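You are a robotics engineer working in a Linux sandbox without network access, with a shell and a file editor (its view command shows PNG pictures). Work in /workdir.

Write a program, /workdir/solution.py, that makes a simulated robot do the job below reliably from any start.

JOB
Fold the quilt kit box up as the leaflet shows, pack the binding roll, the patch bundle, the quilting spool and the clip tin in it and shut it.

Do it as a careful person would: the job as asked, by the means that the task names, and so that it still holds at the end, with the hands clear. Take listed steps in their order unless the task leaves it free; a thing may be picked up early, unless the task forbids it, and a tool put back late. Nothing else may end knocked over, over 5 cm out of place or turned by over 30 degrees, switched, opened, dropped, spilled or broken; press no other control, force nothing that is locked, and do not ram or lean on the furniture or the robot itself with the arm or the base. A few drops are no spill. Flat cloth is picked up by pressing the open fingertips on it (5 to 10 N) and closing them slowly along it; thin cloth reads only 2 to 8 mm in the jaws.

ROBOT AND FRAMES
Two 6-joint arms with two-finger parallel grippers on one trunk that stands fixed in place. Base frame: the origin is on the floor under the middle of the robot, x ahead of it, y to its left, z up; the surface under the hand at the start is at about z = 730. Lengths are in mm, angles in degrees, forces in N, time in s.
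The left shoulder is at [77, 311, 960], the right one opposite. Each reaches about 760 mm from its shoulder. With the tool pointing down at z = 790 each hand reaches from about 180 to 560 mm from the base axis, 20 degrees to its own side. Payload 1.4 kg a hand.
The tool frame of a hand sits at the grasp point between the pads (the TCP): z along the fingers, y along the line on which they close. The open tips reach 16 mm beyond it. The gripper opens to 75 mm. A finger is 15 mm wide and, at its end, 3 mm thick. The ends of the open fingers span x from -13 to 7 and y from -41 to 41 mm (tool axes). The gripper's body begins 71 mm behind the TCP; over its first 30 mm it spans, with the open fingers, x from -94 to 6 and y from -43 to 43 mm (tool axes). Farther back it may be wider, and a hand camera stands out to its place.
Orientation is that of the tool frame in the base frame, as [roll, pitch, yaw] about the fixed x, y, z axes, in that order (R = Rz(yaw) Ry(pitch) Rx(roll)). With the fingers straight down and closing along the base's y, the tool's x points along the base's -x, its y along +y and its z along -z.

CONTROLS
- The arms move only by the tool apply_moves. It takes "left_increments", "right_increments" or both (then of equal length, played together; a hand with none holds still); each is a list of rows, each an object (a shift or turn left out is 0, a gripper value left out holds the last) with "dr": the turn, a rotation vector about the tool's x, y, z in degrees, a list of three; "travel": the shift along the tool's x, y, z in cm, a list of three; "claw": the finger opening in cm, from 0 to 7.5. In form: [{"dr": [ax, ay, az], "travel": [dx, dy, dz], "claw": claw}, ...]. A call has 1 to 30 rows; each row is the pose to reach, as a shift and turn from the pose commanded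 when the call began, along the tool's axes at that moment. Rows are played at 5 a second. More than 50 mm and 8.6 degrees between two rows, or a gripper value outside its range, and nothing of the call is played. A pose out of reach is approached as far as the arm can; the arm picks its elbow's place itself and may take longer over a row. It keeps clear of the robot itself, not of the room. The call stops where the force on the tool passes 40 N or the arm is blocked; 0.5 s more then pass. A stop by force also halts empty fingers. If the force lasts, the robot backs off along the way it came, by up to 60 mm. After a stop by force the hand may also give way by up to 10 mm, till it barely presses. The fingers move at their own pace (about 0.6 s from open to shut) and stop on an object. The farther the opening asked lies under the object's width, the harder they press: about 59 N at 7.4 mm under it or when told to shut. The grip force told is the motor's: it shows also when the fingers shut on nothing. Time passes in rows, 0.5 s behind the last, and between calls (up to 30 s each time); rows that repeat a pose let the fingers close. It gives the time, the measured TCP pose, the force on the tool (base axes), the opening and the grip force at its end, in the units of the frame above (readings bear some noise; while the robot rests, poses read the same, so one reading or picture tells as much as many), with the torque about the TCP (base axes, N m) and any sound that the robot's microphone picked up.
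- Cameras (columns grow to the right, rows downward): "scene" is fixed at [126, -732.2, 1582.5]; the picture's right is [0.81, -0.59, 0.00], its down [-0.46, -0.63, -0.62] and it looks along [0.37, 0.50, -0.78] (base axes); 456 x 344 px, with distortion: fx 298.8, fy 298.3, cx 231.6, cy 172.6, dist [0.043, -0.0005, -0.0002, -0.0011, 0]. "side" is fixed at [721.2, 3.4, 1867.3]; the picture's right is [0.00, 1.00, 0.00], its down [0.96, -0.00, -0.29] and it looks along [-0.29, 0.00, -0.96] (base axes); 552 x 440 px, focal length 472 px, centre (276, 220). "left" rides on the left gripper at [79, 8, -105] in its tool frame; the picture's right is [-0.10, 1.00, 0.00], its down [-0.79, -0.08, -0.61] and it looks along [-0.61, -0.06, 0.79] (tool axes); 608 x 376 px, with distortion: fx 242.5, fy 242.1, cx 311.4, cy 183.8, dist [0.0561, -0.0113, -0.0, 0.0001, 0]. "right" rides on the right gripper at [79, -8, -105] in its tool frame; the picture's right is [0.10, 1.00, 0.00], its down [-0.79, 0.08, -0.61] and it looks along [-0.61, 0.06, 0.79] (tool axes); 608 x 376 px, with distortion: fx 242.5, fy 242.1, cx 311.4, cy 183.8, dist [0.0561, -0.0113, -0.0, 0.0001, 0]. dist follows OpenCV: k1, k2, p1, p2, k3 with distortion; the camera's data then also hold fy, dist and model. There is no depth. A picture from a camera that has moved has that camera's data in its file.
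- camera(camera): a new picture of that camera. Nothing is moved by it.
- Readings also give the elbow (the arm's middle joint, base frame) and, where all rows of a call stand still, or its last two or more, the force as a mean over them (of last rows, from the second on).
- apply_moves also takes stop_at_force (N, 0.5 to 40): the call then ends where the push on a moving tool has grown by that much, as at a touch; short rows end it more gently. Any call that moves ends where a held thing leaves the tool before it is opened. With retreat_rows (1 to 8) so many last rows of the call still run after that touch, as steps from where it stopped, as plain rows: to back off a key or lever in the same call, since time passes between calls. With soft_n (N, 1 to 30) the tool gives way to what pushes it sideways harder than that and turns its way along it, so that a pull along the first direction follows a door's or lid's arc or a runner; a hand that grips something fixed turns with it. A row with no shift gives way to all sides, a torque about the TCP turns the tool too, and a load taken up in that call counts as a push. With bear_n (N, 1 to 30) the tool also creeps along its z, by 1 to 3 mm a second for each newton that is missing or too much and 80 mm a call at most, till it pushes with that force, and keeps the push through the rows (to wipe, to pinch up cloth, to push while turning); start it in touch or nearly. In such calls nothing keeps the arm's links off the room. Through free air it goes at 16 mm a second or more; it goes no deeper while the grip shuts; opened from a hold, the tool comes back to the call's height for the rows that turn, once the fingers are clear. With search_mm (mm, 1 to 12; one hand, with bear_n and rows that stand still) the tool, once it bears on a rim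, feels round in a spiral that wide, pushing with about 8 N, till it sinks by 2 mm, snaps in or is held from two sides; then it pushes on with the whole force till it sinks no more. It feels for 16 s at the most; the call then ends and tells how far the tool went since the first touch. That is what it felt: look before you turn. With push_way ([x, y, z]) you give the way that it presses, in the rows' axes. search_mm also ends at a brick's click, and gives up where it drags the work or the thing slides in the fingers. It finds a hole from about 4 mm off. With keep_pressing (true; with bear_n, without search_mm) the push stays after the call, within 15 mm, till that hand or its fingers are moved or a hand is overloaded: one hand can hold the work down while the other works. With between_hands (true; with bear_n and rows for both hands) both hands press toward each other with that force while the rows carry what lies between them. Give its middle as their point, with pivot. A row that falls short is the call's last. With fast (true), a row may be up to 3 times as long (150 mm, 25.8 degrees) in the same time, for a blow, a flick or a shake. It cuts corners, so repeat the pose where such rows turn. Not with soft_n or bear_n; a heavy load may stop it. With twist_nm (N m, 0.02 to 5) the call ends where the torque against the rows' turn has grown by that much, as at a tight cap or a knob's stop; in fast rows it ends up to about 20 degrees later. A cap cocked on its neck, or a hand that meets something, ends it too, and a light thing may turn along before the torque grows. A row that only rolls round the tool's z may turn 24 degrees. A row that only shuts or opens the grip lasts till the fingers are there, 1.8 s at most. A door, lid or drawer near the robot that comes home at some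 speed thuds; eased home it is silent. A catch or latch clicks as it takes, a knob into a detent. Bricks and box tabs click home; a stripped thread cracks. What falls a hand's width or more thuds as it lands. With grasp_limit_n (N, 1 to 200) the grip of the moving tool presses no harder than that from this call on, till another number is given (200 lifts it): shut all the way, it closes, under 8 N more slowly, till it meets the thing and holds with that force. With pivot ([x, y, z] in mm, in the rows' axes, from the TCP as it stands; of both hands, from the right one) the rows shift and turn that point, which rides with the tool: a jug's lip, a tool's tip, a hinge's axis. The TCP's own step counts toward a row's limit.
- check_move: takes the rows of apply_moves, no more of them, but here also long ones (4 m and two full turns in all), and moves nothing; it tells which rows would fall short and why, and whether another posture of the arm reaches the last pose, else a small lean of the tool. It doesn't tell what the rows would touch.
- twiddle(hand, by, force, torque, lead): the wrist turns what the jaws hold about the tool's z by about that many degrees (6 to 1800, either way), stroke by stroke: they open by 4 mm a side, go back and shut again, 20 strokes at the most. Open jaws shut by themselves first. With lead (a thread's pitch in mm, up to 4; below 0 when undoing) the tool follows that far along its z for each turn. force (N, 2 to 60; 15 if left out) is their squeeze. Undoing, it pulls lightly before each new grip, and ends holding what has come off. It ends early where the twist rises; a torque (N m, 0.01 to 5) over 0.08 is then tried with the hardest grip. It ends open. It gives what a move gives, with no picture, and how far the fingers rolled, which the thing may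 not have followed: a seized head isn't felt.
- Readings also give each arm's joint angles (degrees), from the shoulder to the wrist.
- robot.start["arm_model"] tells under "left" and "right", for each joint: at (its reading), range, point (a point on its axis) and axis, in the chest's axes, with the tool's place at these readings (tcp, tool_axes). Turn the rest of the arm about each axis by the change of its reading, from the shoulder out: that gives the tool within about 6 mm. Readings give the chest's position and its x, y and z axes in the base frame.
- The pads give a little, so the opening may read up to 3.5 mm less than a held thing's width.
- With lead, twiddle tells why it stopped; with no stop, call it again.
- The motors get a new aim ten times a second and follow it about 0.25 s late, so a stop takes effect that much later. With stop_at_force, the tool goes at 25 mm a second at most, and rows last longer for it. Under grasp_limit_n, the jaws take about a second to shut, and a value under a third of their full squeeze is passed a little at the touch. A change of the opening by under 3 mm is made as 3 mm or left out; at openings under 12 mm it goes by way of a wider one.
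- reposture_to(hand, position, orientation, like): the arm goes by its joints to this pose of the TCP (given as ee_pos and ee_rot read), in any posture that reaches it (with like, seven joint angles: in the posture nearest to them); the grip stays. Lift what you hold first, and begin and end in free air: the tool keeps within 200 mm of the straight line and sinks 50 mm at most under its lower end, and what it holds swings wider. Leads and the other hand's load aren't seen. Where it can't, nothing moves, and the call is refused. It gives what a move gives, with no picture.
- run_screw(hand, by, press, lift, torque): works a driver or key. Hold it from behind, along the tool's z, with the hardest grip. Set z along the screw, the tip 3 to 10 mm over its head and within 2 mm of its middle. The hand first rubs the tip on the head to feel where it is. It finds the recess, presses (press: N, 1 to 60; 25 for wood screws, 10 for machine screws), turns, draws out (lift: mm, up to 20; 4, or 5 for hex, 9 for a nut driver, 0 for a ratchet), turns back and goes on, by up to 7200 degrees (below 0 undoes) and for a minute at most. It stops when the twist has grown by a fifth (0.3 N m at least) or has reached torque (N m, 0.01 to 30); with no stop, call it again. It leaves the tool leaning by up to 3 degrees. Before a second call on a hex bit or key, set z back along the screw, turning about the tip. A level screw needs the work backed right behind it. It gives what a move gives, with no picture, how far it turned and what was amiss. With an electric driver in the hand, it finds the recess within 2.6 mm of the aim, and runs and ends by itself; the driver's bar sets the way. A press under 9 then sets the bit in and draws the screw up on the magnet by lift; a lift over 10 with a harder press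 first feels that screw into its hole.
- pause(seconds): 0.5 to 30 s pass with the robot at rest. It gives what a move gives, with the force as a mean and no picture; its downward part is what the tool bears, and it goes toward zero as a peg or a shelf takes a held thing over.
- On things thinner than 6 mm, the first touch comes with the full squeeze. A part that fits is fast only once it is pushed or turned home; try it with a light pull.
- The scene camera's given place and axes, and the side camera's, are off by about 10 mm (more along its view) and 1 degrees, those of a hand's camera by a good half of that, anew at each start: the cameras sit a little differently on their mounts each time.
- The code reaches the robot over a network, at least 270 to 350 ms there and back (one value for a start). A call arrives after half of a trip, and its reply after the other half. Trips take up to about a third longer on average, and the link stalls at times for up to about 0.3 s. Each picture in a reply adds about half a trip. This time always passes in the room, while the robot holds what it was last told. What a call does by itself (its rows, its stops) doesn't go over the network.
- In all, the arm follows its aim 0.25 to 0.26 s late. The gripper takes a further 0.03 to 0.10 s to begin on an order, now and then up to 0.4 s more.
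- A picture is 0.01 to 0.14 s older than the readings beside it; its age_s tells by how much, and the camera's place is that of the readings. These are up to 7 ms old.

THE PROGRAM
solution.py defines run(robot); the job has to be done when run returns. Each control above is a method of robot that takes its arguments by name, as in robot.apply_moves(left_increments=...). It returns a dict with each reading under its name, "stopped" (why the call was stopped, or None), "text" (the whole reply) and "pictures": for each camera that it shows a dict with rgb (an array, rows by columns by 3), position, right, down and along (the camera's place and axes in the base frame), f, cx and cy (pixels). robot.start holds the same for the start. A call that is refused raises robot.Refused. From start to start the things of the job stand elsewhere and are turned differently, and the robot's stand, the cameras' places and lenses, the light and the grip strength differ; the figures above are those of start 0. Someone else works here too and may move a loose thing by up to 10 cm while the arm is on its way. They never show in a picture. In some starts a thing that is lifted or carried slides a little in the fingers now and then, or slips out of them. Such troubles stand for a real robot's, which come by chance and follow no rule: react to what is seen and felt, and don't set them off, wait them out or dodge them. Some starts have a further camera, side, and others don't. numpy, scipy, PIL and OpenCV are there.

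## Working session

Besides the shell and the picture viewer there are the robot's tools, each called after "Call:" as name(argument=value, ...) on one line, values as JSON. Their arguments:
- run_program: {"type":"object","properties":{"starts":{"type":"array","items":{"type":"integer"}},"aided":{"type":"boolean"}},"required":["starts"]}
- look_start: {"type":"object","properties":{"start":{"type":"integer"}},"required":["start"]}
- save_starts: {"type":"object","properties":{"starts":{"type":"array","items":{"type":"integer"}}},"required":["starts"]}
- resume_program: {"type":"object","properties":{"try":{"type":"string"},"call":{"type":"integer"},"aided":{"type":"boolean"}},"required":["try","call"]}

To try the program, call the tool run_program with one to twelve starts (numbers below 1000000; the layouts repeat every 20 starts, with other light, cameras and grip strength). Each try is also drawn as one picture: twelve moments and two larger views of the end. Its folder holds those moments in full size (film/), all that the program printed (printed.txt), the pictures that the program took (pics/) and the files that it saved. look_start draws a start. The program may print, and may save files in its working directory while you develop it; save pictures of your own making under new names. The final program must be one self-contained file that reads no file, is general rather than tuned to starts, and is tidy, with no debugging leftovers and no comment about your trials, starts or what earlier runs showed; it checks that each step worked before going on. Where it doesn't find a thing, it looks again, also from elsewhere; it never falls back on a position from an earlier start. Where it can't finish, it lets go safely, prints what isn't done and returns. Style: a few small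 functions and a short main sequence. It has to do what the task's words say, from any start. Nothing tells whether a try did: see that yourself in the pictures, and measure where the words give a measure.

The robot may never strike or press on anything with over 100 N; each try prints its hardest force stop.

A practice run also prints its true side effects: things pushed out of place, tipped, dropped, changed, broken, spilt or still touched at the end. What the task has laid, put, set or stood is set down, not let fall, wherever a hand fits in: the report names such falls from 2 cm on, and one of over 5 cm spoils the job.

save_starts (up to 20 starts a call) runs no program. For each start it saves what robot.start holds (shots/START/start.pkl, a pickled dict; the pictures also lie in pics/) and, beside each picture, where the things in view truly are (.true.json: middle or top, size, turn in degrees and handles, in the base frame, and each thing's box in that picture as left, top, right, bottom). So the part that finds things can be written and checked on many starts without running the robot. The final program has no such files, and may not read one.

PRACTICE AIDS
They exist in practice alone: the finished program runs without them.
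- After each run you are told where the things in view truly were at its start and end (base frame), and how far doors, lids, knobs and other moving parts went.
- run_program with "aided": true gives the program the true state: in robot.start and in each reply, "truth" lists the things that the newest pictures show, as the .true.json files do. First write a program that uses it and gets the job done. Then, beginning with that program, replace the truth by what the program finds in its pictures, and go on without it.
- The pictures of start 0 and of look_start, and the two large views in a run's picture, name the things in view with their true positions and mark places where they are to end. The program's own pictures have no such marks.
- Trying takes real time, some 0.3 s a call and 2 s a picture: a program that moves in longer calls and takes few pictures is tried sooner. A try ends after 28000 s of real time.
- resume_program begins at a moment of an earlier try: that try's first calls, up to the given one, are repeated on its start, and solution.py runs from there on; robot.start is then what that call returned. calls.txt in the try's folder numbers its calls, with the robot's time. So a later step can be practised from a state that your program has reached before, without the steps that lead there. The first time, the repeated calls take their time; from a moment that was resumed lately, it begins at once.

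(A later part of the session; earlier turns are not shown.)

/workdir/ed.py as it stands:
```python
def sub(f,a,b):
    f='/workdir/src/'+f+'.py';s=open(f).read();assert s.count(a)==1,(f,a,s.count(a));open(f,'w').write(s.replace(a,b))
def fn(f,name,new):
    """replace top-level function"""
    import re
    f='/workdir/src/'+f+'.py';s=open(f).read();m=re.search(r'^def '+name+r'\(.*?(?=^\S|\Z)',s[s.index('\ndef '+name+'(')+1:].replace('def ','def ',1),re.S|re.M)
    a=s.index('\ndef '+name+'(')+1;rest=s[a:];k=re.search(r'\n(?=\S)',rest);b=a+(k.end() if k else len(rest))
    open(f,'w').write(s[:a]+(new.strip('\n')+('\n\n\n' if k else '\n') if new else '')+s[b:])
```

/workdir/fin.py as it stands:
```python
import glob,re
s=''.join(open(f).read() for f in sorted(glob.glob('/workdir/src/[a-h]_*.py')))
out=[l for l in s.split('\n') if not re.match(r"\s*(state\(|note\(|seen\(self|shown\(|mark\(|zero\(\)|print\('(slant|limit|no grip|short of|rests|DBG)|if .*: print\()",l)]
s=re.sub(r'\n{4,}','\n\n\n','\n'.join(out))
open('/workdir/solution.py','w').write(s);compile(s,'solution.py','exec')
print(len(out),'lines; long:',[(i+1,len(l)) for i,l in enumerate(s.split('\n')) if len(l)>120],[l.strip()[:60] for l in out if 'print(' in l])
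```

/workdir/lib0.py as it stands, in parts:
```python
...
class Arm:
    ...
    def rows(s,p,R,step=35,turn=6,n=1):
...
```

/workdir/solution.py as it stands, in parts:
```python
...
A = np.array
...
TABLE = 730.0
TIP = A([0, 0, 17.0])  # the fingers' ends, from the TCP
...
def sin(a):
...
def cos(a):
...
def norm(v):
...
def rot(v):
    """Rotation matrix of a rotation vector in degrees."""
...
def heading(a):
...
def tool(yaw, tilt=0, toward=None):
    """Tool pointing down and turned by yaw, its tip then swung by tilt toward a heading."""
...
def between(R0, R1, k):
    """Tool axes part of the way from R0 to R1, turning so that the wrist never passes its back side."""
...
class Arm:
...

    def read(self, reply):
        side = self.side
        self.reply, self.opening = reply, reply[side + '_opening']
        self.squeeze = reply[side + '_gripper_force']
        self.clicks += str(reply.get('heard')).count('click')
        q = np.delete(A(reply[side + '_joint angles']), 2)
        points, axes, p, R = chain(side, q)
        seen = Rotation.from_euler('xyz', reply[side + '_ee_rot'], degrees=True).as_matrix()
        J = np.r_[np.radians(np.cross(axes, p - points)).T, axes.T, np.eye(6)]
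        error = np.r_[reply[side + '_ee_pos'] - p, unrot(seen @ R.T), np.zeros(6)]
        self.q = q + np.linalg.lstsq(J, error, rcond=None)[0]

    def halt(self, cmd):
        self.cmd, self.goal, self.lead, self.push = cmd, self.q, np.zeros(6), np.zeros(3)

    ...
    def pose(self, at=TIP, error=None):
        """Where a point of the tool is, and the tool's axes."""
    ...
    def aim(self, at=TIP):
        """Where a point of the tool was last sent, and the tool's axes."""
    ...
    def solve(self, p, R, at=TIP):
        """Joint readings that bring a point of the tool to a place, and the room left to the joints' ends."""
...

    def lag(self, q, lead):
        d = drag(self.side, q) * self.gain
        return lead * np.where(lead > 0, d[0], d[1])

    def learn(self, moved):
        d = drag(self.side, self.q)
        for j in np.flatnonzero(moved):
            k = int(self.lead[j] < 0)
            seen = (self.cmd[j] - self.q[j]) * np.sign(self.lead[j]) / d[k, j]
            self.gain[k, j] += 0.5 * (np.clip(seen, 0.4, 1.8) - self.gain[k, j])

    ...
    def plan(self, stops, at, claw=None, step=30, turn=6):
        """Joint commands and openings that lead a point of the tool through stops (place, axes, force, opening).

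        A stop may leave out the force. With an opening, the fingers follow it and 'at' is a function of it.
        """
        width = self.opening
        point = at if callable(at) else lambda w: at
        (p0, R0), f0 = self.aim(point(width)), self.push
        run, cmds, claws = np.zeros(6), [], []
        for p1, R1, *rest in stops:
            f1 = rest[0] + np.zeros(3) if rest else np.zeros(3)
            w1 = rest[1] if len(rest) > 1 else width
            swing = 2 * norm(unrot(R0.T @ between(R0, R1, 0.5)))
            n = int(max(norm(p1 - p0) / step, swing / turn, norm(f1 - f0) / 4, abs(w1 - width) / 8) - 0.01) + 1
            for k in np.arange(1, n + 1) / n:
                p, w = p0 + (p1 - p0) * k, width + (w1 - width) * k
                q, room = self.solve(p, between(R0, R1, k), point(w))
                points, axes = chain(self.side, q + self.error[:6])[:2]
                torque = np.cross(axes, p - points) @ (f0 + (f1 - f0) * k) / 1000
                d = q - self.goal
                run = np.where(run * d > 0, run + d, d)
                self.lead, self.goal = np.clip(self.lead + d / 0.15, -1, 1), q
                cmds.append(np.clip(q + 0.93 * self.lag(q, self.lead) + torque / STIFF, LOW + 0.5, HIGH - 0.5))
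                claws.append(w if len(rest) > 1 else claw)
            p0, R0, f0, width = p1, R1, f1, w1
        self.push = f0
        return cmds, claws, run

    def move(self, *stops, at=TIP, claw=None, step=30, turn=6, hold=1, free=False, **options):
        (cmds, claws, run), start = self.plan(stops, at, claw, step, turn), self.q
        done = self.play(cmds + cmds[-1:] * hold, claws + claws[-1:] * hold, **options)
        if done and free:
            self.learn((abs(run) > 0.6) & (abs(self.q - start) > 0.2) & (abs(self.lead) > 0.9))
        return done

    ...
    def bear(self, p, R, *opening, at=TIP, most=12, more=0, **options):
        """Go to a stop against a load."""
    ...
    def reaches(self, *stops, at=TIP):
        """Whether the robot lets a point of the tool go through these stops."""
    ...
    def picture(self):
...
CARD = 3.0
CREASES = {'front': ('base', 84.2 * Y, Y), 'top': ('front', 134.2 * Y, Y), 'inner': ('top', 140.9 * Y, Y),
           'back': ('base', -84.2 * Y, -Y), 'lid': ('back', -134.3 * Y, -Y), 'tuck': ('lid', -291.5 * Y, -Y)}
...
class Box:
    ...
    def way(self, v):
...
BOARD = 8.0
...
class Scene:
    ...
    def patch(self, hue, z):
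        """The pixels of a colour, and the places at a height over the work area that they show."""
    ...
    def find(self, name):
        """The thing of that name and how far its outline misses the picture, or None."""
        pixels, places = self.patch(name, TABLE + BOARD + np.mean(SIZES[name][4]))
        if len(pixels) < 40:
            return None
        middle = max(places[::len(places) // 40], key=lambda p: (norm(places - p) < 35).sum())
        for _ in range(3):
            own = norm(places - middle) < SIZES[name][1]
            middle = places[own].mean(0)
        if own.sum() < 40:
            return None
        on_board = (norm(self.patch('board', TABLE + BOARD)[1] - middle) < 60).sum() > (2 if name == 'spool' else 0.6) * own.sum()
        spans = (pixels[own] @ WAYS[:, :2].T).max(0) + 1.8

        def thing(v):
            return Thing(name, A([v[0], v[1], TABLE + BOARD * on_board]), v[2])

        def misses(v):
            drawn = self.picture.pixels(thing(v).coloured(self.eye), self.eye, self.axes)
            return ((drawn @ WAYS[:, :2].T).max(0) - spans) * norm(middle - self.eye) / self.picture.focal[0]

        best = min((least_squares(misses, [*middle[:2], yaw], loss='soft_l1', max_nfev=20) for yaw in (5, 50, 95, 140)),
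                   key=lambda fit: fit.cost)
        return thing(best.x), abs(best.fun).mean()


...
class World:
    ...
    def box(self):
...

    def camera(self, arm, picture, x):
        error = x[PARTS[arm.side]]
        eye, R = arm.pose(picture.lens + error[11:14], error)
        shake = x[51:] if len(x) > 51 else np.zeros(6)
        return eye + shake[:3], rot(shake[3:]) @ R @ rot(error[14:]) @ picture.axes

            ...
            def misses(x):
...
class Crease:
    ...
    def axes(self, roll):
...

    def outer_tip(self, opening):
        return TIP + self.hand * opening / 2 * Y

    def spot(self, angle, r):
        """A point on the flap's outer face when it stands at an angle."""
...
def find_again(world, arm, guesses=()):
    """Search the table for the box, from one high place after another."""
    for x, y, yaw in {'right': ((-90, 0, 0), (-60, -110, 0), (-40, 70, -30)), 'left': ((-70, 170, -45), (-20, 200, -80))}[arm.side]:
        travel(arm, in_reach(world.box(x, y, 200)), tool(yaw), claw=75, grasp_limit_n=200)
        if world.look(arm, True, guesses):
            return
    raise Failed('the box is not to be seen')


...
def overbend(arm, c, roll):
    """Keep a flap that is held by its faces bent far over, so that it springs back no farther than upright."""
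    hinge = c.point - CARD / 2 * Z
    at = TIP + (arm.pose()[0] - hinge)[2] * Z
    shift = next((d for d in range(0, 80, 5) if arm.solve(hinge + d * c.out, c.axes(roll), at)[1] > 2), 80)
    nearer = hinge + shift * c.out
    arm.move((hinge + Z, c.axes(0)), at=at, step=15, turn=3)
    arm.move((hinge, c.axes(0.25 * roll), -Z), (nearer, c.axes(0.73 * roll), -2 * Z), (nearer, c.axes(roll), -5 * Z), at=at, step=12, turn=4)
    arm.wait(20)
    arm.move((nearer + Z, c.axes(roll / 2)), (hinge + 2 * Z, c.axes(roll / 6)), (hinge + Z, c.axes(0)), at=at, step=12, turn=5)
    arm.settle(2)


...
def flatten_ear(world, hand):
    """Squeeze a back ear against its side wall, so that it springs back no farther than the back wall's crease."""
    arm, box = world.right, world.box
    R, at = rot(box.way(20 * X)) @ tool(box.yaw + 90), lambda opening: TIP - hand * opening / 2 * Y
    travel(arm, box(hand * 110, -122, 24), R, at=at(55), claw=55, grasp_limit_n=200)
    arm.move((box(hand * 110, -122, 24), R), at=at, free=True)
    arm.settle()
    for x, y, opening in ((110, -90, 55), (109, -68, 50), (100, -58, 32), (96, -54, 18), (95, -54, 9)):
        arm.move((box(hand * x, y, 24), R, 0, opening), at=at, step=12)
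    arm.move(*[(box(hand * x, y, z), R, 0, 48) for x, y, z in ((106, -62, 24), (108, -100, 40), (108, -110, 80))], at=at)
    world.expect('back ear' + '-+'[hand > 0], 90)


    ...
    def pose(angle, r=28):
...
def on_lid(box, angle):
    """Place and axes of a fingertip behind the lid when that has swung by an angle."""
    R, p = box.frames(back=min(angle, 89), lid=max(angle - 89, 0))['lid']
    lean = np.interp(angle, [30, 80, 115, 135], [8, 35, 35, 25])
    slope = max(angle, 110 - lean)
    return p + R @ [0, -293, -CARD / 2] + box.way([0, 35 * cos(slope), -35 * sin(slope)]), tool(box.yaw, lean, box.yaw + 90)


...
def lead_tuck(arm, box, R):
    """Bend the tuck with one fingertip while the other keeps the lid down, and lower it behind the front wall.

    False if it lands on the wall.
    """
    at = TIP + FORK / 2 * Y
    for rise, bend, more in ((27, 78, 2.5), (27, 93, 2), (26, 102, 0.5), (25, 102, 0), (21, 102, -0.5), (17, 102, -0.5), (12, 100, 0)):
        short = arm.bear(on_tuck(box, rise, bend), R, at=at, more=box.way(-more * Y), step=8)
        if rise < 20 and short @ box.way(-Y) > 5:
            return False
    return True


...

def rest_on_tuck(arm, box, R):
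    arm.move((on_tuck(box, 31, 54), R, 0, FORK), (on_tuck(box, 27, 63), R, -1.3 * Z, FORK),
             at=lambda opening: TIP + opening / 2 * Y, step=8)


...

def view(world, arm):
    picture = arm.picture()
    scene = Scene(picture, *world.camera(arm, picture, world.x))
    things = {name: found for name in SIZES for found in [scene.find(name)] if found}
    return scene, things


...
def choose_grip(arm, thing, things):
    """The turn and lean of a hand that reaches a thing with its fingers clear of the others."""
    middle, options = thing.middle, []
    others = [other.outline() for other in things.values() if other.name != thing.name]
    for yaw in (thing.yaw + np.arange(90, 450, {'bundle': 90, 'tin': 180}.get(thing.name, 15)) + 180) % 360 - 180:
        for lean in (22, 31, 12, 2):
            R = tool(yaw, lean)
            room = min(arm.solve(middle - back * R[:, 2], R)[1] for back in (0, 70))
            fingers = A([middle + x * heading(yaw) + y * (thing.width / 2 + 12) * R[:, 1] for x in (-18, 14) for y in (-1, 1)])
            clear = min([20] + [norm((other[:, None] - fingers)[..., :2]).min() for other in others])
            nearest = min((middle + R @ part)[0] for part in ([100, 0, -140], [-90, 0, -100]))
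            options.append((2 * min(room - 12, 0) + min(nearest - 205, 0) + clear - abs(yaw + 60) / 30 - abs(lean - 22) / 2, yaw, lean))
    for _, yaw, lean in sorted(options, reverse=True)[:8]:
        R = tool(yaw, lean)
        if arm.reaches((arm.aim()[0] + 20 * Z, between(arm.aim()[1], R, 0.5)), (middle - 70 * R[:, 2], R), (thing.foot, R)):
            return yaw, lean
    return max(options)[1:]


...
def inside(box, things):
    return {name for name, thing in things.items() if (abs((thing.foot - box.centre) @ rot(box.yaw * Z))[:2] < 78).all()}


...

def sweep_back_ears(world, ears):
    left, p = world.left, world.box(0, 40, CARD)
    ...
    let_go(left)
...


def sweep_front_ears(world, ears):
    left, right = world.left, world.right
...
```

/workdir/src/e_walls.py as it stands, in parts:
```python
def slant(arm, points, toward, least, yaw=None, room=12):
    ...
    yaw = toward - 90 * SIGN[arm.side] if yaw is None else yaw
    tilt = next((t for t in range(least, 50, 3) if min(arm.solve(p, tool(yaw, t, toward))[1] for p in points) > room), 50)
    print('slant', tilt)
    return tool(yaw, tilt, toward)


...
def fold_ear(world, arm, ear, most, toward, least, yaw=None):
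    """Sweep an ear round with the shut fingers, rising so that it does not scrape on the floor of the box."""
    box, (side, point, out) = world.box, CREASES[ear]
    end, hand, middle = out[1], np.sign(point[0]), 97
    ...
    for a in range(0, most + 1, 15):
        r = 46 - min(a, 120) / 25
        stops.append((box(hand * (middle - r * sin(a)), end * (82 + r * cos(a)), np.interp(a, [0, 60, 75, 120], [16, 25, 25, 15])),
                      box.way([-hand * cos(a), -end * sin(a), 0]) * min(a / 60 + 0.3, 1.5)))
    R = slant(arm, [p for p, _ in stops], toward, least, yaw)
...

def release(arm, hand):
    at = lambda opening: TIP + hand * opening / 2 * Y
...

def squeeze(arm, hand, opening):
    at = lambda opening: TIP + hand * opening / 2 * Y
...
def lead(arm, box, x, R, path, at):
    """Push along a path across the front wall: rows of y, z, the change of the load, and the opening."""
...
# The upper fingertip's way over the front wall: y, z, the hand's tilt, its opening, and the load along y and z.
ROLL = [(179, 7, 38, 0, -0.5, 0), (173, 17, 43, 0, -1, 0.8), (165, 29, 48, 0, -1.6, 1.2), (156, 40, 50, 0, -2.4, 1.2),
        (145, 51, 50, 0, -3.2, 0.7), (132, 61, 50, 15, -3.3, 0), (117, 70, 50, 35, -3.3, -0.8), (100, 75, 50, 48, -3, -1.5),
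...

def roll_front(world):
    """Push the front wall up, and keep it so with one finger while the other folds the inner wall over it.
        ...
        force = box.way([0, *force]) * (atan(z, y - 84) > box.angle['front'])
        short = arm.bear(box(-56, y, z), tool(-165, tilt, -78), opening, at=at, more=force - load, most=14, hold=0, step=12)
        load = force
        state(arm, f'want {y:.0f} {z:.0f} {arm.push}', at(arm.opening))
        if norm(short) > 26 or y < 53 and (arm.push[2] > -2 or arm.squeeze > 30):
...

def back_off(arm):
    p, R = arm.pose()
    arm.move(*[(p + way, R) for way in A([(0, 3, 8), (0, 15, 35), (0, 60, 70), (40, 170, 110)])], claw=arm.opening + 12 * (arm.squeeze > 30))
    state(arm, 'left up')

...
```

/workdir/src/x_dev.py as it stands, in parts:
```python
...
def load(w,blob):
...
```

```bash
cd /workdir && python3 - <<'E'
import glob
def sub(a,b):
    fs=[f for f in glob.glob('src/[a-h]_*.py') if a in open(f).read()];assert len(fs)==1,(a,fs)
    s=open(fs[0]).read();assert s.count(a)==1,a;open(fs[0],'w').write(s.replace(a,b))
def doc(head,text):
    ind=' '*(len(head)-len(head.lstrip())+4);sub(head+'\n',head+'\n'+ind+'"""'+text+'"""\n')
sub('''        on_board = (norm(self.patch('board', TABLE + BOARD)[1] - middle) < 60).sum() > (2 if name == 'spool' else 0.6) * own.sum()
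''','''        wood = (norm(self.patch('board', TABLE + BOARD)[1] - middle) < 60).sum()
        on_board = wood > (2 if name == 'spool' else 0.6) * own.sum()
''')
sub('''    for x, y, yaw in {'right': ((-90, 0, 0), (-60, -110, 0), (-40, 70, -30)), 'left': ((-70, 170, -45), (-20, 200, -80))}[arm.side]:
''','''    views = {'right': ((-90, 0, 0), (-60, -110, 0), (-40, 70, -30)), 'left': ((-70, 170, -45), (-20, 200, -80))}
    for x, y, yaw in views[arm.side]:
''')
sub('''-2 * Z), (nearer, c.axes(roll), -5 * Z), at=at''','''-2 * Z),
             (nearer, c.axes(roll), -5 * Z), at=at''')
sub('''(hinge + Z, c.axes(0)), at=at, step=12, turn=5)''','''(hinge + Z, c.axes(0)),
             at=at, step=12, turn=5)''')
sub('''    tilt = next((t for t in range(least, 50, 3) if min(arm.solve(p, tool(yaw, t, toward))[1] for p in points) > room), 50)
    print('slant', tilt)
    return tool(yaw, tilt, toward)
''','''    options = [tool(yaw, tilt, toward) for tilt in (*range(least, 50, 3), 50)]
    return next((R for R in options if min(arm.solve(p, R)[1] for p in points) > room), options[-1])
''')
sub('''        r = 46 - min(a, 120) / 25
        stops.append((box(hand * (middle - r * sin(a)), end * (82 + r * cos(a)), np.interp(a, [0, 60, 75, 120], [16, 25, 25, 15])),
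''','''        r, z = 46 - min(a, 120) / 25, np.interp(a, [0, 60, 75, 120], [16, 25, 25, 15])
        stops.append((box(hand * (middle - r * sin(a)), end * (82 + r * cos(a)), z),
''')
sub('box, (side, point, out) = world.box, CREASES[ear]','box, (_, point, out) = world.box, CREASES[ear]')
f='src/e_walls.py';s=open(f).read()
a=s.index('ROLL = [');b=s.index('def roll_front');rows=eval(s[a+7:b])
s=s[:a]+'ROLL = ['+',\n        '.join(', '.join(map(str,rows[i:i+3])) for i in range(0,len(rows),3))+']\n\n\n'+s[b:];open(f,'w').write(s)
sub('''        short = arm.bear(box(-56, y, z), tool(-165, tilt, -78), opening, at=at, more=force - load, most=14, hold=0, step=12)
''','''        short = arm.bear(box(-56, y, z), tool(-165, tilt, -78), opening, at=at, more=force - load, most=14,
                         hold=0, step=12)
''')
sub('''(40, 170, 110)])], claw=''','''(40, 170, 110)])],
             claw=''')
sub('''(108, -110, 80))], at=at)''','''(108, -110, 80))],
             at=at)''')
sub('''    return p + R @ [0, -293, -CARD / 2] + box.way([0, 35 * cos(slope), -35 * sin(slope)]), tool(box.yaw, lean, box.yaw + 90)
''','''    edge = p + R @ [0, -293, -CARD / 2]
    return edge + box.way([0, 35 * cos(slope), -35 * sin(slope)]), tool(box.yaw, lean, box.yaw + 90)
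''')
sub('''(21, 102, -0.5), (17, 102, -0.5), (12, 100, 0)):''','''(21, 102, -0.5),
                             (17, 102, -0.5), (12, 100, 0)):''')
sub('''            fingers = A([middle + x * heading(yaw) + y * (thing.width / 2 + 12) * R[:, 1] for x in (-18, 14) for y in (-1, 1)])
''','''            fingers = A([middle + x * heading(yaw) + y * R[:, 1] for x in (-18, 14) for y in (-span, span)])
''')
sub('''    middle, options = thing.middle, []
''','''    middle, span, options = thing.middle, thing.width / 2 + 12, []
''')
sub('''            options.append((2 * min(room - 12, 0) + min(nearest - 205, 0) + clear - abs(yaw + 60) / 30 - abs(lean - 22) / 2, yaw, lean))
''','''            strain = 2 * max(12 - room, 0) + max(205 - nearest, 0) + abs(yaw + 60) / 30 + abs(lean - 22) / 2
            options.append((clear - strain, yaw, lean))
''')
sub('''        R = tool(yaw, lean)
        if arm.reaches((arm.aim()[0] + 20 * Z, between(arm.aim()[1], R, 0.5)), (middle - 70 * R[:, 2], R), (thing.foot, R)):
''','''        (p0, R0), R = arm.aim(), tool(yaw, lean)
        if arm.reaches((p0 + 20 * Z, between(R0, R, 0.5)), (middle - 70 * R[:, 2], R), (thing.foot, R)):
''')
sub('''    return {name for name, thing in things.items() if (abs((thing.foot - box.centre) @ rot(box.yaw * Z))[:2] < 78).all()}
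''','''    """The names of those things that stand in the box."""
    turn = rot(box.yaw * Z)
    return {name for name, thing in things.items() if (abs((thing.foot - box.centre) @ turn)[:2] < 78).all()}
''')
doc('    def read(self, reply):','Take in a reply. The joint readings are refined by the finer reading of the pose.')
doc('    def halt(self, cmd):','Forget the last move: the arm stands under this command, without a load.')
doc('    def lag(self, q, lead):','How far the joints trail when they move in the directions of lead.')
doc('    def learn(self, moved):','Update the friction of the joints that have just moved through free air.')
doc("    def move(self, *stops, at=TIP, claw=None, step=30, turn=6, hold=1, free=False, **options):",'Lead a point of the tool through stops (see plan); free says that it touches nothing. False if cut short.')
doc('    def camera(self, arm, picture, x):',"Place and axes of a hand's camera by an estimate, which may end in a shift and turn of this one picture.")
doc('def release(arm, hand):','Open the straddling fingers and lift them out of the box.')
doc('def squeeze(arm, hand, opening):','Move the outer one of the straddling fingers, while the inner one keeps pressing.')
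doc('def back_off(arm):','Draw the fingers up off the rolled wall, opening them if it is caught between them.')
doc('def rest_on_tuck(arm, box, R):','Lay the forked fingers over the edge between the lid and its tuck.')
doc('def view(world, arm):','A picture from a hand, and the things found in it, each with how far its outline misses.')
doc('def sweep_back_ears(world, ears):','The left hand holds the box down while the right one turns the ears in.')
doc('def sweep_front_ears(world, ears):','The right hand holds the box and a side while the left one turns its ear in.')
E
python3 fin.py; python3 - <<'E'
import ast,re
s=open('/workdir/solution.py').read();t=ast.parse(s)
for n in ast.walk(t):
    if isinstance(n,ast.FunctionDef):
        if len(re.findall(r'\b'+n.name+r'\b',s))<2 and not n.name.startswith('__'): print('unused fn',n.name)
        st={x.id for x in ast.walk(n) if isinstance(x,ast.Name) and isinstance(x.ctx,ast.Store)}|{a.arg for a in n.args.args};ld={x.id for x in ast.walk(n) if isinstance(x,ast.Name) and isinstance(x.ctx,ast.Load)}
        if st-ld-{'_','self'}: print(n.name,st-ld-{'_','self'})
E
```

```text
1520 lines; long: [] ['print(f\'Stopped: {trouble}. Not done: {", ".join(list(STEPS)', "print('The box is folded, packed and shut.')"]
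plan {'room'}
unused fn outer_tip
```

```bash
cd /workdir && python3 - <<'E'
from ed import *
sub('d_fold','''    def outer_tip(self, opening):
        return TIP + self.hand * opening / 2 * Y

''','')
sub('b_arm','''                q, room = self.solve(p, between(R0, R1, k), point(w))
                if room < 1 and k == 1: print('REACH', self.side, p, q, room)
''','''                q = self.solve(p, between(R0, R1, k), point(w))[0]
''')
E
python3 fin.py; cp -r src /tmp/src_125; cp solution.py final_125.py
```

```text
1517 lines; long: [] ['print(f\'Stopped: {trouble}. Not done: {", ".join(list(STEPS)', "print('The box is folded, packed and shut.')"]
```

Call:
run_program(starts=[1000,1021,1042,1064,1085,1106,1127,1150,1173,1197])

```text
start 1000: the program ran to its end; ended at 1409 s after 717 calls; force stops 0; side effects: none; picture: runs/125_start1000/film.png
truly, at the start (base frame, mm): quilt kit box middle [444.0, -228.0, 731.0], turned 164.0 degrees; binding roll middle [417.0, 137.0, 753.0], turned -15.0 degrees; quilt kit box inside top [444.0, -229.0, 733.0], turned 164.0 degrees; patch bundle middle [510.0, 241.0, 749.0], turned -11.0 degrees; quilting spool middle [493.0, 145.0, 755.0], turned -15.0 degrees; clip tin middle [436.0, 238.0, 747.0], turned -18.0 degrees; quilt kit box right front ear middle [361.0, -89.0, 731.0], turned to -0.0 degrees (shut 90.0, open 0.0); quilt kit box right side middle [330.0, -194.0, 731.0], turned to 0.0 degrees (shut 90.0, open 0.0); quilt kit box front wall middle [475.0, -123.0, 731.0], turned to -0.0 degrees (shut 90.0, open 0.0); quilt kit box wall top middle [483.0, -95.0, 731.0], turned to -0.0 degrees (shut 90.0, open 0.0); quilt kit box inner wall middle [491.0, -69.0, 731.0], turned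 to -0.0 degrees (shut 90.0, open 0.0); quilt kit box right back ear middle [300.0, -299.0, 731.0], turned to 0.0 degrees (shut 90.0, open 0.0); quilt kit box back wall middle [413.0, -332.0, 731.0], turned to -0.0 degrees (shut 90.0, open 0.0); quilt kit box left front ear middle [589.0, -155.0, 731.0], turned to -0.0 degrees (shut 90.0, open 0.0); quilt kit box left side middle [558.0, -261.0, 731.0], turned to 0.0 degrees (shut 90.0, open 0.0); quilt kit box right lid wing middle [279.0, -405.0, 731.0], turned to 0.0 degrees (shut 90.0, open 0.0)
truly, at the end (base frame, mm): quilt kit box middle [368.0, -113.0, 731.0], turned 178.0 degrees; binding roll middle [330.0, -151.0, 748.0], turned -52.0 degrees; quilt kit box inside top [368.0, -115.0, 733.0], turned 178.0 degrees; patch bundle middle [406.0, -86.0, 744.0], turned -91.0 degrees; quilting spool middle [402.0, -146.0, 750.0], turned -39.0 degrees; clip tin middle [332.0, -86.0, 742.0], turned 179.0 degrees; quilt kit box lid middle [368.0, -121.0, 780.0], turned to 93.8 degrees (shut 90.0, open 0.0); quilt kit box back wall middle [365.0, -199.0, 757.0], turned to 87.6 degrees (shut 90.0, open 0.0); quilt kit box right back ear middle [299.0, -192.0, 756.0], turned to 89.7 degrees (shut 90.0, open 0.0); quilt kit box left back ear middle [430.0, -197.0, 756.0], turned to 89.7 degrees (shut 90.0, open 0.0); quilt kit box right lid wing middle [278.0, -114.0, 760.0], turned to 88.9 degrees (shut 90.0, open 0.0); quilt kit box left lid wing middle [457.0, -121.0, 760.0], turned to 90.0 degrees (shut 90.0, open 0.0); quilt kit box right side middle [275.0, -110.0, 757.0], turned to 90.1 degrees (shut 90.0, open 0.0); quilt kit box left side middle [461.0, -117.0, 757.0], turned to 91.2 degrees (shut 90.0, open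 0.0); quilt kit box wall top middle [371.0, -32.0, 782.0], turned to 83.4 degrees (shut 90.0, open 0.0); quilt kit box lid flap middle [371.0, -41.0, 757.0], turned to 85.9 degrees (shut 90.0, open 0.0)
truly, parts that move: quilt kit box right front ear turns from 90 (shut) to 0 (open) degrees: -0 at the start, -35.1 to 165.4 on the way, 89.6 at the end; quilt kit box right side turns from 90 (shut) to 0 (open) degrees: 0 at the start, 0 to 149.7 on the way, 90.1 at the end; quilt kit box front wall turns from 90 (shut) to 0 (open) degrees: -0 at the start, -0.1 to 90.6 on the way, 89.5 at the end; quilt kit box wall top turns from 90 (shut) to 0 (open) degrees: -0 at the start, -0.2 to 89.9 on the way, 83.4 at the end; quilt kit box inner wall turns from 90 (shut) to 0 (open) degrees: -0 at the start, -0 to 130 on the way, 95.8 at the end; quilt kit box right back ear turns from 90 (shut) to 0 (open) degrees: 0 at the start, -35.5 to 169.9 on the way, 89.7 at the end; quilt kit box back wall turns from 90 (shut) to 0 (open) degrees: -0 at the start, -0.4 to 90.5 on the way, 87.6 at the end; quilt kit box left front ear turns from 90 (shut) to 0 (open) degrees: -0 at the start, -43.1 to 172 on the way, 89.6 at the end
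The box is folded, packed and shut.

start 1021: the program ran to its end; ended at 1604 s after 832 calls; force stops 4, the hardest at 40 N; side effects: none; picture: runs/125_start1021/film.png
truly, at the start (base frame, mm): quilt kit box middle [365.0, -74.0, 731.0], turned -171.0 degrees; binding roll middle [280.0, 193.0, 753.0], turned -12.0 degrees; quilt kit box inside top [365.0, -75.0, 733.0], turned -171.0 degrees; patch bundle middle [368.0, 301.0, 749.0], turned -8.0 degrees; quilting spool middle [356.0, 205.0, 755.0], turned -12.0 degrees; clip tin middle [295.0, 294.0, 747.0], turned -15.0 degrees; quilt kit box right front ear middle [230.0, 15.0, 731.0], turned to -0.0 degrees (shut 90.0, open 0.0); parts board middle [324.0, 247.0, 734.0], turned -12.0 degrees; quilt kit box right side middle [248.0, -93.0, 731.0], turned to 0.0 degrees (shut 90.0, open 0.0); quilt kit box front wall middle [347.0, 34.0, 731.0], turned to -0.0 degrees (shut 90.0, open 0.0); quilt kit box wall top middle [342.0, 62.0, 731.0], turned to -0.0 degrees (shut 90.0, open 0.0); quilt kit box inner wall middle [338.0, 90.0, 731.0], turned to -0.0 degrees (shut 90.0, open 0.0); quilt kit box right back ear middle [266.0, -200.0, 731.0], turned to 0.0 degrees (shut 90.0, open 0.0); quilt kit box back wall middle [383.0, -181.0, 731.0], turned to -0.0 degrees (shut 90.0, open 0.0); quilt kit box left front ear middle [464.0, 54.0, 731.0], turned to -0.0 degrees (shut 90.0, open 0.0); quilt kit box left side middle [482.0, -54.0, 731.0], turned to 0.0 degrees (shut 90.0, open 0.0)
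truly, at the end (base frame, mm): quilt kit box middle [349.0, -90.0, 732.0], turned 179.0 degrees; binding roll middle [280.0, 193.0, 753.0], turned -12.0 degrees; quilt kit box inside top [349.0, -92.0, 733.0], turned 179.0 degrees; patch bundle middle [367.0, 302.0, 749.0], turned -8.0 degrees; quilting spool middle [356.0, 205.0, 755.0], turned -12.0 degrees; clip tin middle [294.0, 294.0, 747.0], turned -15.0 degrees; quilt kit box wall top middle [350.0, -9.0, 782.0], turned to 76.1 degrees (shut 90.0, open 0.0); quilt kit box front wall middle [350.0, -6.0, 757.0], turned to 89.6 degrees (shut 90.0, open 0.0); quilt kit box inner wall middle [350.0, -13.0, 759.0], turned to 102.9 degrees (shut 90.0, open 0.0); quilt kit box left front ear middle [414.0, -10.0, 756.0], turned to 89.6 degrees (shut 90.0, open 0.0); parts board middle [324.0, 247.0, 734.0], turned -12.0 degrees; quilt kit box left side middle [442.0, -91.0, 757.0], turned to 91.3 degrees (shut 90.0, open 0.0); quilt kit box right side middle [256.0, -89.0, 757.0], turned to 91.2 degrees (shut 90.0, open 0.0); quilt kit box left lid wing middle [436.0, -304.0, 763.0], turned to 87.0 degrees (shut 90.0, open 0.0); quilt kit box lid middle [346.0, -302.0, 744.0], turned to 8.9 degrees (shut 90.0, open 0.0); quilt kit box right lid wing middle [257.0, -301.0, 763.0], turned to 87.5 degrees (shut 90.0, open 0.0)
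truly, parts that move: quilt kit box right front ear turns from 90 (shut) to 0 (open) degrees: -0 at the start, -29.8 to 161.8 on the way, 89.6 at the end; quilt kit box right side turns from 90 (shut) to 0 (open) degrees: 0 at the start, 0 to 148.6 on the way, 91.2 at the end; quilt kit box front wall turns from 90 (shut) to 0 (open) degrees: -0 at the start, -0.1 to 90.6 on the way, 89.6 at the end; quilt kit box wall top turns from 90 (shut) to 0 (open) degrees: -0 at the start, -0.3 to 89.8 on the way, 76.1 at the end; quilt kit box inner wall turns from 90 (shut) to 0 (open) degrees: -0 at the start, -0 to 127.2 on the way, 102.9 at the end; quilt kit box right back ear turns from 90 (shut) to 0 (open) degrees: 0 at the start, -30.3 to 18.3 on the way, 4 at the end; quilt kit box back wall turns from 90 (shut) to 0 (open) degrees: -0 at the start, -10.4 to 1 on the way, -0 at the end; quilt kit box left front ear turns from 90 (shut) to 0 (open) degrees: -0 at the start, -40.3 to 154.4 on the way, 89.6 at the end
Stopped: it does not stay folded at back. Not done: raise the back wall, pack the things, shut the lid.

start 1042: the program ran to its end; ended at 1459 s after 721 calls; force stops 0; side effects: none; picture: runs/125_start1042/film.png
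truly, at the start (base frame, mm): quilt kit box middle [454.0, -306.0, 731.0], turned -174.0 degrees; binding roll middle [410.0, 123.0, 753.0], turned -115.0 degrees; quilt kit box inside top [454.0, -308.0, 733.0], turned -174.0 degrees; patch bundle middle [496.0, 13.0, 749.0], turned -111.0 degrees; quilting spool middle [404.0, 46.0, 755.0], turned -115.0 degrees; clip tin middle [505.0, 86.0, 747.0], turned -118.0 degrees; quilt kit box right front ear middle [324.0, -210.0, 731.0], turned to -0.0 degrees (shut 90.0, open 0.0); quilt kit box wall top middle [439.0, -169.0, 731.0], turned to -0.0 degrees (shut 90.0, open 0.0); quilt kit box front wall middle [442.0, -198.0, 731.0], turned to -0.0 degrees (shut 90.0, open 0.0); quilt kit box inner wall middle [436.0, -142.0, 731.0], turned to -0.0 degrees (shut 90.0, open 0.0); quilt kit box right side middle [336.0, -319.0, 731.0], turned to 0.0 degrees (shut 90.0, open 0.0); quilt kit box left front ear middle [560.0, -184.0, 731.0], turned to -0.0 degrees (shut 90.0, open 0.0); quilt kit box right back ear middle [347.0, -427.0, 731.0], turned to 0.0 degrees (shut 90.0, open 0.0); quilt kit box left side middle [572.0, -294.0, 731.0], turned to 0.0 degrees (shut 90.0, open 0.0); quilt kit box back wall middle [465.0, -415.0, 731.0], turned to -0.0 degrees (shut 90.0, open 0.0); parts board middle [453.0, 68.0, 734.0], turned -115.0 degrees
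truly, at the end (base frame, mm): quilt kit box middle [358.0, -140.0, 731.0], turned 178.0 degrees; binding roll middle [320.0, -170.0, 748.0], turned -141.0 degrees; quilt kit box inside top [358.0, -141.0, 733.0], turned 178.0 degrees; patch bundle middle [395.0, -106.0, 744.0], turned 178.0 degrees; quilting spool middle [393.0, -175.0, 750.0], turned -150.0 degrees; clip tin middle [318.0, -107.0, 742.0], turned 178.0 degrees; quilt kit box lid middle [358.0, -147.0, 780.0], turned to 93.7 degrees (shut 90.0, open 0.0); quilt kit box back wall middle [355.0, -225.0, 757.0], turned to 87.6 degrees (shut 90.0, open 0.0); quilt kit box left back ear middle [421.0, -223.0, 757.0], turned to 89.9 degrees (shut 90.0, open 0.0); quilt kit box right back ear middle [290.0, -218.0, 757.0], turned to 89.9 degrees (shut 90.0, open 0.0); quilt kit box left lid wing middle [447.0, -147.0, 760.0], turned to 89.4 degrees (shut 90.0, open 0.0); quilt kit box right lid wing middle [269.0, -141.0, 760.0], turned to 90.0 degrees (shut 90.0, open 0.0); quilt kit box left side middle [451.0, -143.0, 757.0], turned to 89.9 degrees (shut 90.0, open 0.0); quilt kit box right side middle [264.0, -137.0, 757.0], turned to 89.7 degrees (shut 90.0, open 0.0); quilt kit box wall top middle [360.0, -59.0, 782.0], turned to 82.4 degrees (shut 90.0, open 0.0); quilt kit box lid flap middle [360.0, -67.0, 757.0], turned to 86.1 degrees (shut 90.0, open 0.0)
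truly, parts that move: quilt kit box right front ear turns from 90 (shut) to 0 (open) degrees: -0 at the start, -29.5 to 170.2 on the way, 89.6 at the end; quilt kit box wall top turns from 90 (shut) to 0 (open) degrees: -0 at the start, -0.2 to 89.6 on the way, 82.4 at the end; quilt kit box front wall turns from 90 (shut) to 0 (open) degrees: -0 at the start, -0.1 to 90.6 on the way, 89.5 at the end; quilt kit box inner wall turns from 90 (shut) to 0 (open) degrees: -0 at the start, -0 to 133.3 on the way, 96.7 at the end; quilt kit box right side turns from 90 (shut) to 0 (open) degrees: 0 at the start, 0 to 148.5 on the way, 89.7 at the end; quilt kit box left front ear turns from 90 (shut) to 0 (open) degrees: -0 at the start, -41.3 to 162.3 on the way, 89.6 at the end; quilt kit box right back ear turns from 90 (shut) to 0 (open) degrees: 0 at the start, -30.1 to 169 on the way, 89.9 at the end; quilt kit box left side turns from 90 (shut) to 0 (open) degrees: 0 at the start, 0 to 151.3 on the way, 89.9 at the end
The box is folded, packed and shut.

start 1064: the program ran to its end; ended at 1528 s after 782 calls; force stops 0; side effects: none; picture: runs/125_start1064/film.png
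truly, at the start (base frame, mm): quilt kit box middle [360.0, -199.0, 731.0], turned 173.0 degrees; binding roll middle [342.0, 88.0, 753.0], turned 45.0 degrees; quilt kit box inside top [360.0, -200.0, 733.0], turned 173.0 degrees; patch bundle middle [300.0, 221.0, 749.0], turned 49.0 degrees; quilting spool middle [374.0, 158.0, 755.0], turned 45.0 degrees; clip tin middle [266.0, 157.0, 747.0], turned 42.0 degrees; parts board middle [321.0, 155.0, 734.0], turned 45.0 degrees; quilt kit box front wall middle [373.0, -90.0, 731.0], turned to -0.0 degrees (shut 90.0, open 0.0); quilt kit box right front ear middle [256.0, -75.0, 731.0], turned to -0.0 degrees (shut 90.0, open 0.0); quilt kit box wall top middle [377.0, -62.0, 731.0], turned to -0.0 degrees (shut 90.0, open 0.0); quilt kit box inner wall middle [380.0, -34.0, 731.0], turned to -0.0 degrees (shut 90.0, open 0.0); quilt kit box right side middle [242.0, -184.0, 731.0], turned to 0.0 degrees (shut 90.0, open 0.0); quilt kit box left front ear middle [491.0, -104.0, 731.0], turned to -0.0 degrees (shut 90.0, open 0.0); quilt kit box left side middle [478.0, -213.0, 731.0], turned to 0.0 degrees (shut 90.0, open 0.0); quilt kit box back wall middle [347.0, -307.0, 731.0], turned to -0.0 degrees (shut 90.0, open 0.0); quilt kit box right back ear middle [230.0, -292.0, 731.0], turned to 0.0 degrees (shut 90.0, open 0.0)
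truly, at the end (base frame, mm): quilt kit box middle [365.0, -112.0, 731.0], turned 178.0 degrees; binding roll middle [328.0, -144.0, 748.0], turned 18.0 degrees; quilt kit box inside top [365.0, -114.0, 733.0], turned 178.0 degrees; patch bundle middle [403.0, -80.0, 744.0], turned -92.0 degrees; quilting spool middle [397.0, -148.0, 750.0], turned 13.0 degrees; clip tin middle [329.0, -82.0, 742.0], turned -2.0 degrees; quilt kit box lid middle [365.0, -119.0, 780.0], turned to 93.4 degrees (shut 90.0, open 0.0); quilt kit box back wall middle [362.0, -197.0, 757.0], turned to 87.5 degrees (shut 90.0, open 0.0); quilt kit box right back ear middle [297.0, -191.0, 756.0], turned to 89.7 degrees (shut 90.0, open 0.0); quilt kit box left back ear middle [427.0, -195.0, 756.0], turned to 89.7 degrees (shut 90.0, open 0.0); quilt kit box right lid wing middle [276.0, -113.0, 761.0], turned to 89.8 degrees (shut 90.0, open 0.0); quilt kit box left lid wing middle [454.0, -119.0, 761.0], turned to 89.3 degrees (shut 90.0, open 0.0); quilt kit box right side middle [272.0, -109.0, 757.0], turned to 90.3 degrees (shut 90.0, open 0.0); quilt kit box left side middle [458.0, -115.0, 757.0], turned to 90.5 degrees (shut 90.0, open 0.0); quilt kit box wall top middle [368.0, -31.0, 782.0], turned to 83.3 degrees (shut 90.0, open 0.0); quilt kit box lid flap middle [367.0, -40.0, 758.0], turned to 86.3 degrees (shut 90.0, open 0.0)
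truly, parts that move: quilt kit box front wall turns from 90 (shut) to 0 (open) degrees: -0 at the start, -0.1 to 90.6 on the way, 89.5 at the end; quilt kit box right front ear turns from 90 (shut) to 0 (open) degrees: -0 at the start, -33.7 to 170.3 on the way, 89.6 at the end; quilt kit box wall top turns from 90 (shut) to 0 (open) degrees: -0 at the start, -0.3 to 89.6 on the way, 83.3 at the end; quilt kit box inner wall turns from 90 (shut) to 0 (open) degrees: -0 at the start, -0 to 132.1 on the way, 95.9 at the end; quilt kit box right side turns from 90 (shut) to 0 (open) degrees: 0 at the start, 0 to 149.4 on the way, 90.3 at the end; quilt kit box left front ear turns from 90 (shut) to 0 (open) degrees: -0 at the start, -42.7 to 171.5 on the way, 89.6 at the end; quilt kit box left side turns from 90 (shut) to 0 (open) degrees: 0 at the start, 0 to 151.6 on the way, 90.5 at the end; quilt kit box back wall turns from 90 (shut) to 0 (open) degrees: -0 at the start, -0.2 to 90.5 on the way, 87.5 at the end
The box is folded, packed and shut.

start 1085: the program ran to its end; ended at 1576 s after 765 calls; force stops 1, the hardest at 40 N; side effects: none; picture: runs/125_start1085/film.png
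truly, at the start (base frame, mm): quilt kit box middle [393.0, -274.0, 731.0], turned 164.0 degrees; binding roll middle [449.0, 57.0, 753.0], turned 119.0 degrees; quilt kit box inside top [392.0, -276.0, 733.0], turned 164.0 degrees; patch bundle middle [310.0, 54.0, 749.0], turned 123.0 degrees; quilting spool middle [391.0, 108.0, 755.0], turned 119.0 degrees; clip tin middle [362.0, 3.0, 747.0], turned 116.0 degrees; quilt kit box front wall middle [422.0, -169.0, 731.0], turned to -0.0 degrees (shut 90.0, open 0.0); quilt kit box right side middle [279.0, -242.0, 731.0], turned to 0.0 degrees (shut 90.0, open 0.0); quilt kit box right front ear middle [308.0, -137.0, 731.0], turned to -0.0 degrees (shut 90.0, open 0.0); quilt kit box wall top middle [430.0, -142.0, 731.0], turned to -0.0 degrees (shut 90.0, open 0.0); quilt kit box inner wall middle [437.0, -115.0, 731.0], turned to -0.0 degrees (shut 90.0, open 0.0); quilt kit box back wall middle [363.0, -380.0, 731.0], turned to -0.0 degrees (shut 90.0, open 0.0); quilt kit box right back ear middle [250.0, -347.0, 731.0], turned to 0.0 degrees (shut 90.0, open 0.0); quilt kit box left side middle [507.0, -306.0, 731.0], turned to 0.0 degrees (shut 90.0, open 0.0); quilt kit box left front ear middle [537.0, -200.0, 731.0], turned to -0.0 degrees (shut 90.0, open 0.0); quilt kit box left back ear middle [478.0, -411.0, 731.0], turned to 0.0 degrees (shut 90.0, open 0.0)
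truly, at the end (base frame, mm): quilt kit box middle [356.0, -157.0, 731.0], turned 178.0 degrees; binding roll middle [318.0, -189.0, 748.0], turned 81.0 degrees; quilt kit box inside top [356.0, -159.0, 733.0], turned 178.0 degrees; patch bundle middle [397.0, -129.0, 744.0], turned 89.0 degrees; quilting spool middle [390.0, -192.0, 750.0], turned 87.0 degrees; clip tin middle [319.0, -125.0, 742.0], turned -1.0 degrees; quilt kit box lid middle [356.0, -164.0, 780.0], turned to 93.2 degrees (shut 90.0, open 0.0); quilt kit box back wall middle [353.0, -243.0, 757.0], turned to 87.5 degrees (shut 90.0, open 0.0); quilt kit box left back ear middle [419.0, -240.0, 756.0], turned to 89.8 degrees (shut 90.0, open 0.0); quilt kit box right back ear middle [288.0, -236.0, 757.0], turned to 89.8 degrees (shut 90.0, open 0.0); quilt kit box left lid wing middle [445.0, -165.0, 761.0], turned to 89.9 degrees (shut 90.0, open 0.0); quilt kit box right lid wing middle [267.0, -158.0, 761.0], turned to 89.7 degrees (shut 90.0, open 0.0); quilt kit box left side middle [450.0, -161.0, 757.0], turned to 90.0 degrees (shut 90.0, open 0.0); quilt kit box right side middle [263.0, -154.0, 757.0], turned to 89.6 degrees (shut 90.0, open 0.0); quilt kit box wall top middle [359.0, -76.0, 782.0], turned to 83.4 degrees (shut 90.0, open 0.0); quilt kit box lid flap middle [359.0, -85.0, 759.0], turned to 86.5 degrees (shut 90.0, open 0.0)
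truly, parts that move: quilt kit box front wall turns from 90 (shut) to 0 (open) degrees: -0 at the start, -0.1 to 90.6 on the way, 89.5 at the end; quilt kit box right side turns from 90 (shut) to 0 (open) degrees: 0 at the start, 0 to 148.4 on the way, 89.6 at the end; quilt kit box right front ear turns from 90 (shut) to 0 (open) degrees: -0 at the start, -29.1 to 168.2 on the way, 89.6 at the end; quilt kit box wall top turns from 90 (shut) to 0 (open) degrees: -0 at the start, -0.4 to 89.7 on the way, 83.4 at the end; quilt kit box inner wall turns from 90 (shut) to 0 (open) degrees: -0 at the start, -0 to 130.3 on the way, 95.8 at the end; quilt kit box back wall turns from 90 (shut) to 0 (open) degrees: -0 at the start, -0.4 to 90.5 on the way, 87.5 at the end; quilt kit box right back ear turns from 90 (shut) to 0 (open) degrees: 0 at the start, -29.6 to 168.9 on the way, 89.8 at the end; quilt kit box left side turns from 90 (shut) to 0 (open) degrees: 0 at the start, 0 to 151.3 on the way, 90 at the end
The box is folded, packed and shut.

start 1106: the program ran to its end; ended at 800 s after 415 calls; force stops 3, the hardest at 40 N; side effects: none; picture: runs/125_start1106/film.png
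truly, at the start (base frame, mm): quilt kit box middle [449.0, -127.0, 731.0], turned 148.0 degrees; binding roll middle [439.0, 269.0, 753.0], turned 160.0 degrees; quilt kit box inside top [448.0, -129.0, 733.0], turned 148.0 degrees; patch bundle middle [335.0, 175.0, 749.0], turned 164.0 degrees; quilting spool middle [362.0, 269.0, 755.0], turned 160.0 degrees; clip tin middle [409.0, 171.0, 747.0], turned 157.0 degrees; quilt kit box right side middle [348.0, -64.0, 731.0], turned to 0.0 degrees (shut 90.0, open 0.0); quilt kit box right back ear middle [291.0, -156.0, 731.0], turned to 0.0 degrees (shut 90.0, open 0.0); quilt kit box right front ear middle [407.0, 29.0, 731.0], turned to -0.0 degrees (shut 90.0, open 0.0); parts board middle [387.0, 222.0, 734.0], turned 160.0 degrees; quilt kit box back wall middle [390.0, -220.0, 731.0], turned to -0.0 degrees (shut 90.0, open 0.0); quilt kit box right lid wing middle [242.0, -252.0, 731.0], turned to 0.0 degrees (shut 90.0, open 0.0); quilt kit box front wall middle [507.0, -35.0, 731.0], turned to -0.0 degrees (shut 90.0, open 0.0); quilt kit box wall top middle [522.0, -11.0, 731.0], turned to -0.0 degrees (shut 90.0, open 0.0); quilt kit box lid middle [335.0, -308.0, 731.0], turned to 0.0 degrees (shut 90.0, open 0.0); quilt kit box inner wall middle [537.0, 13.0, 731.0], turned to -0.0 degrees (shut 90.0, open 0.0)
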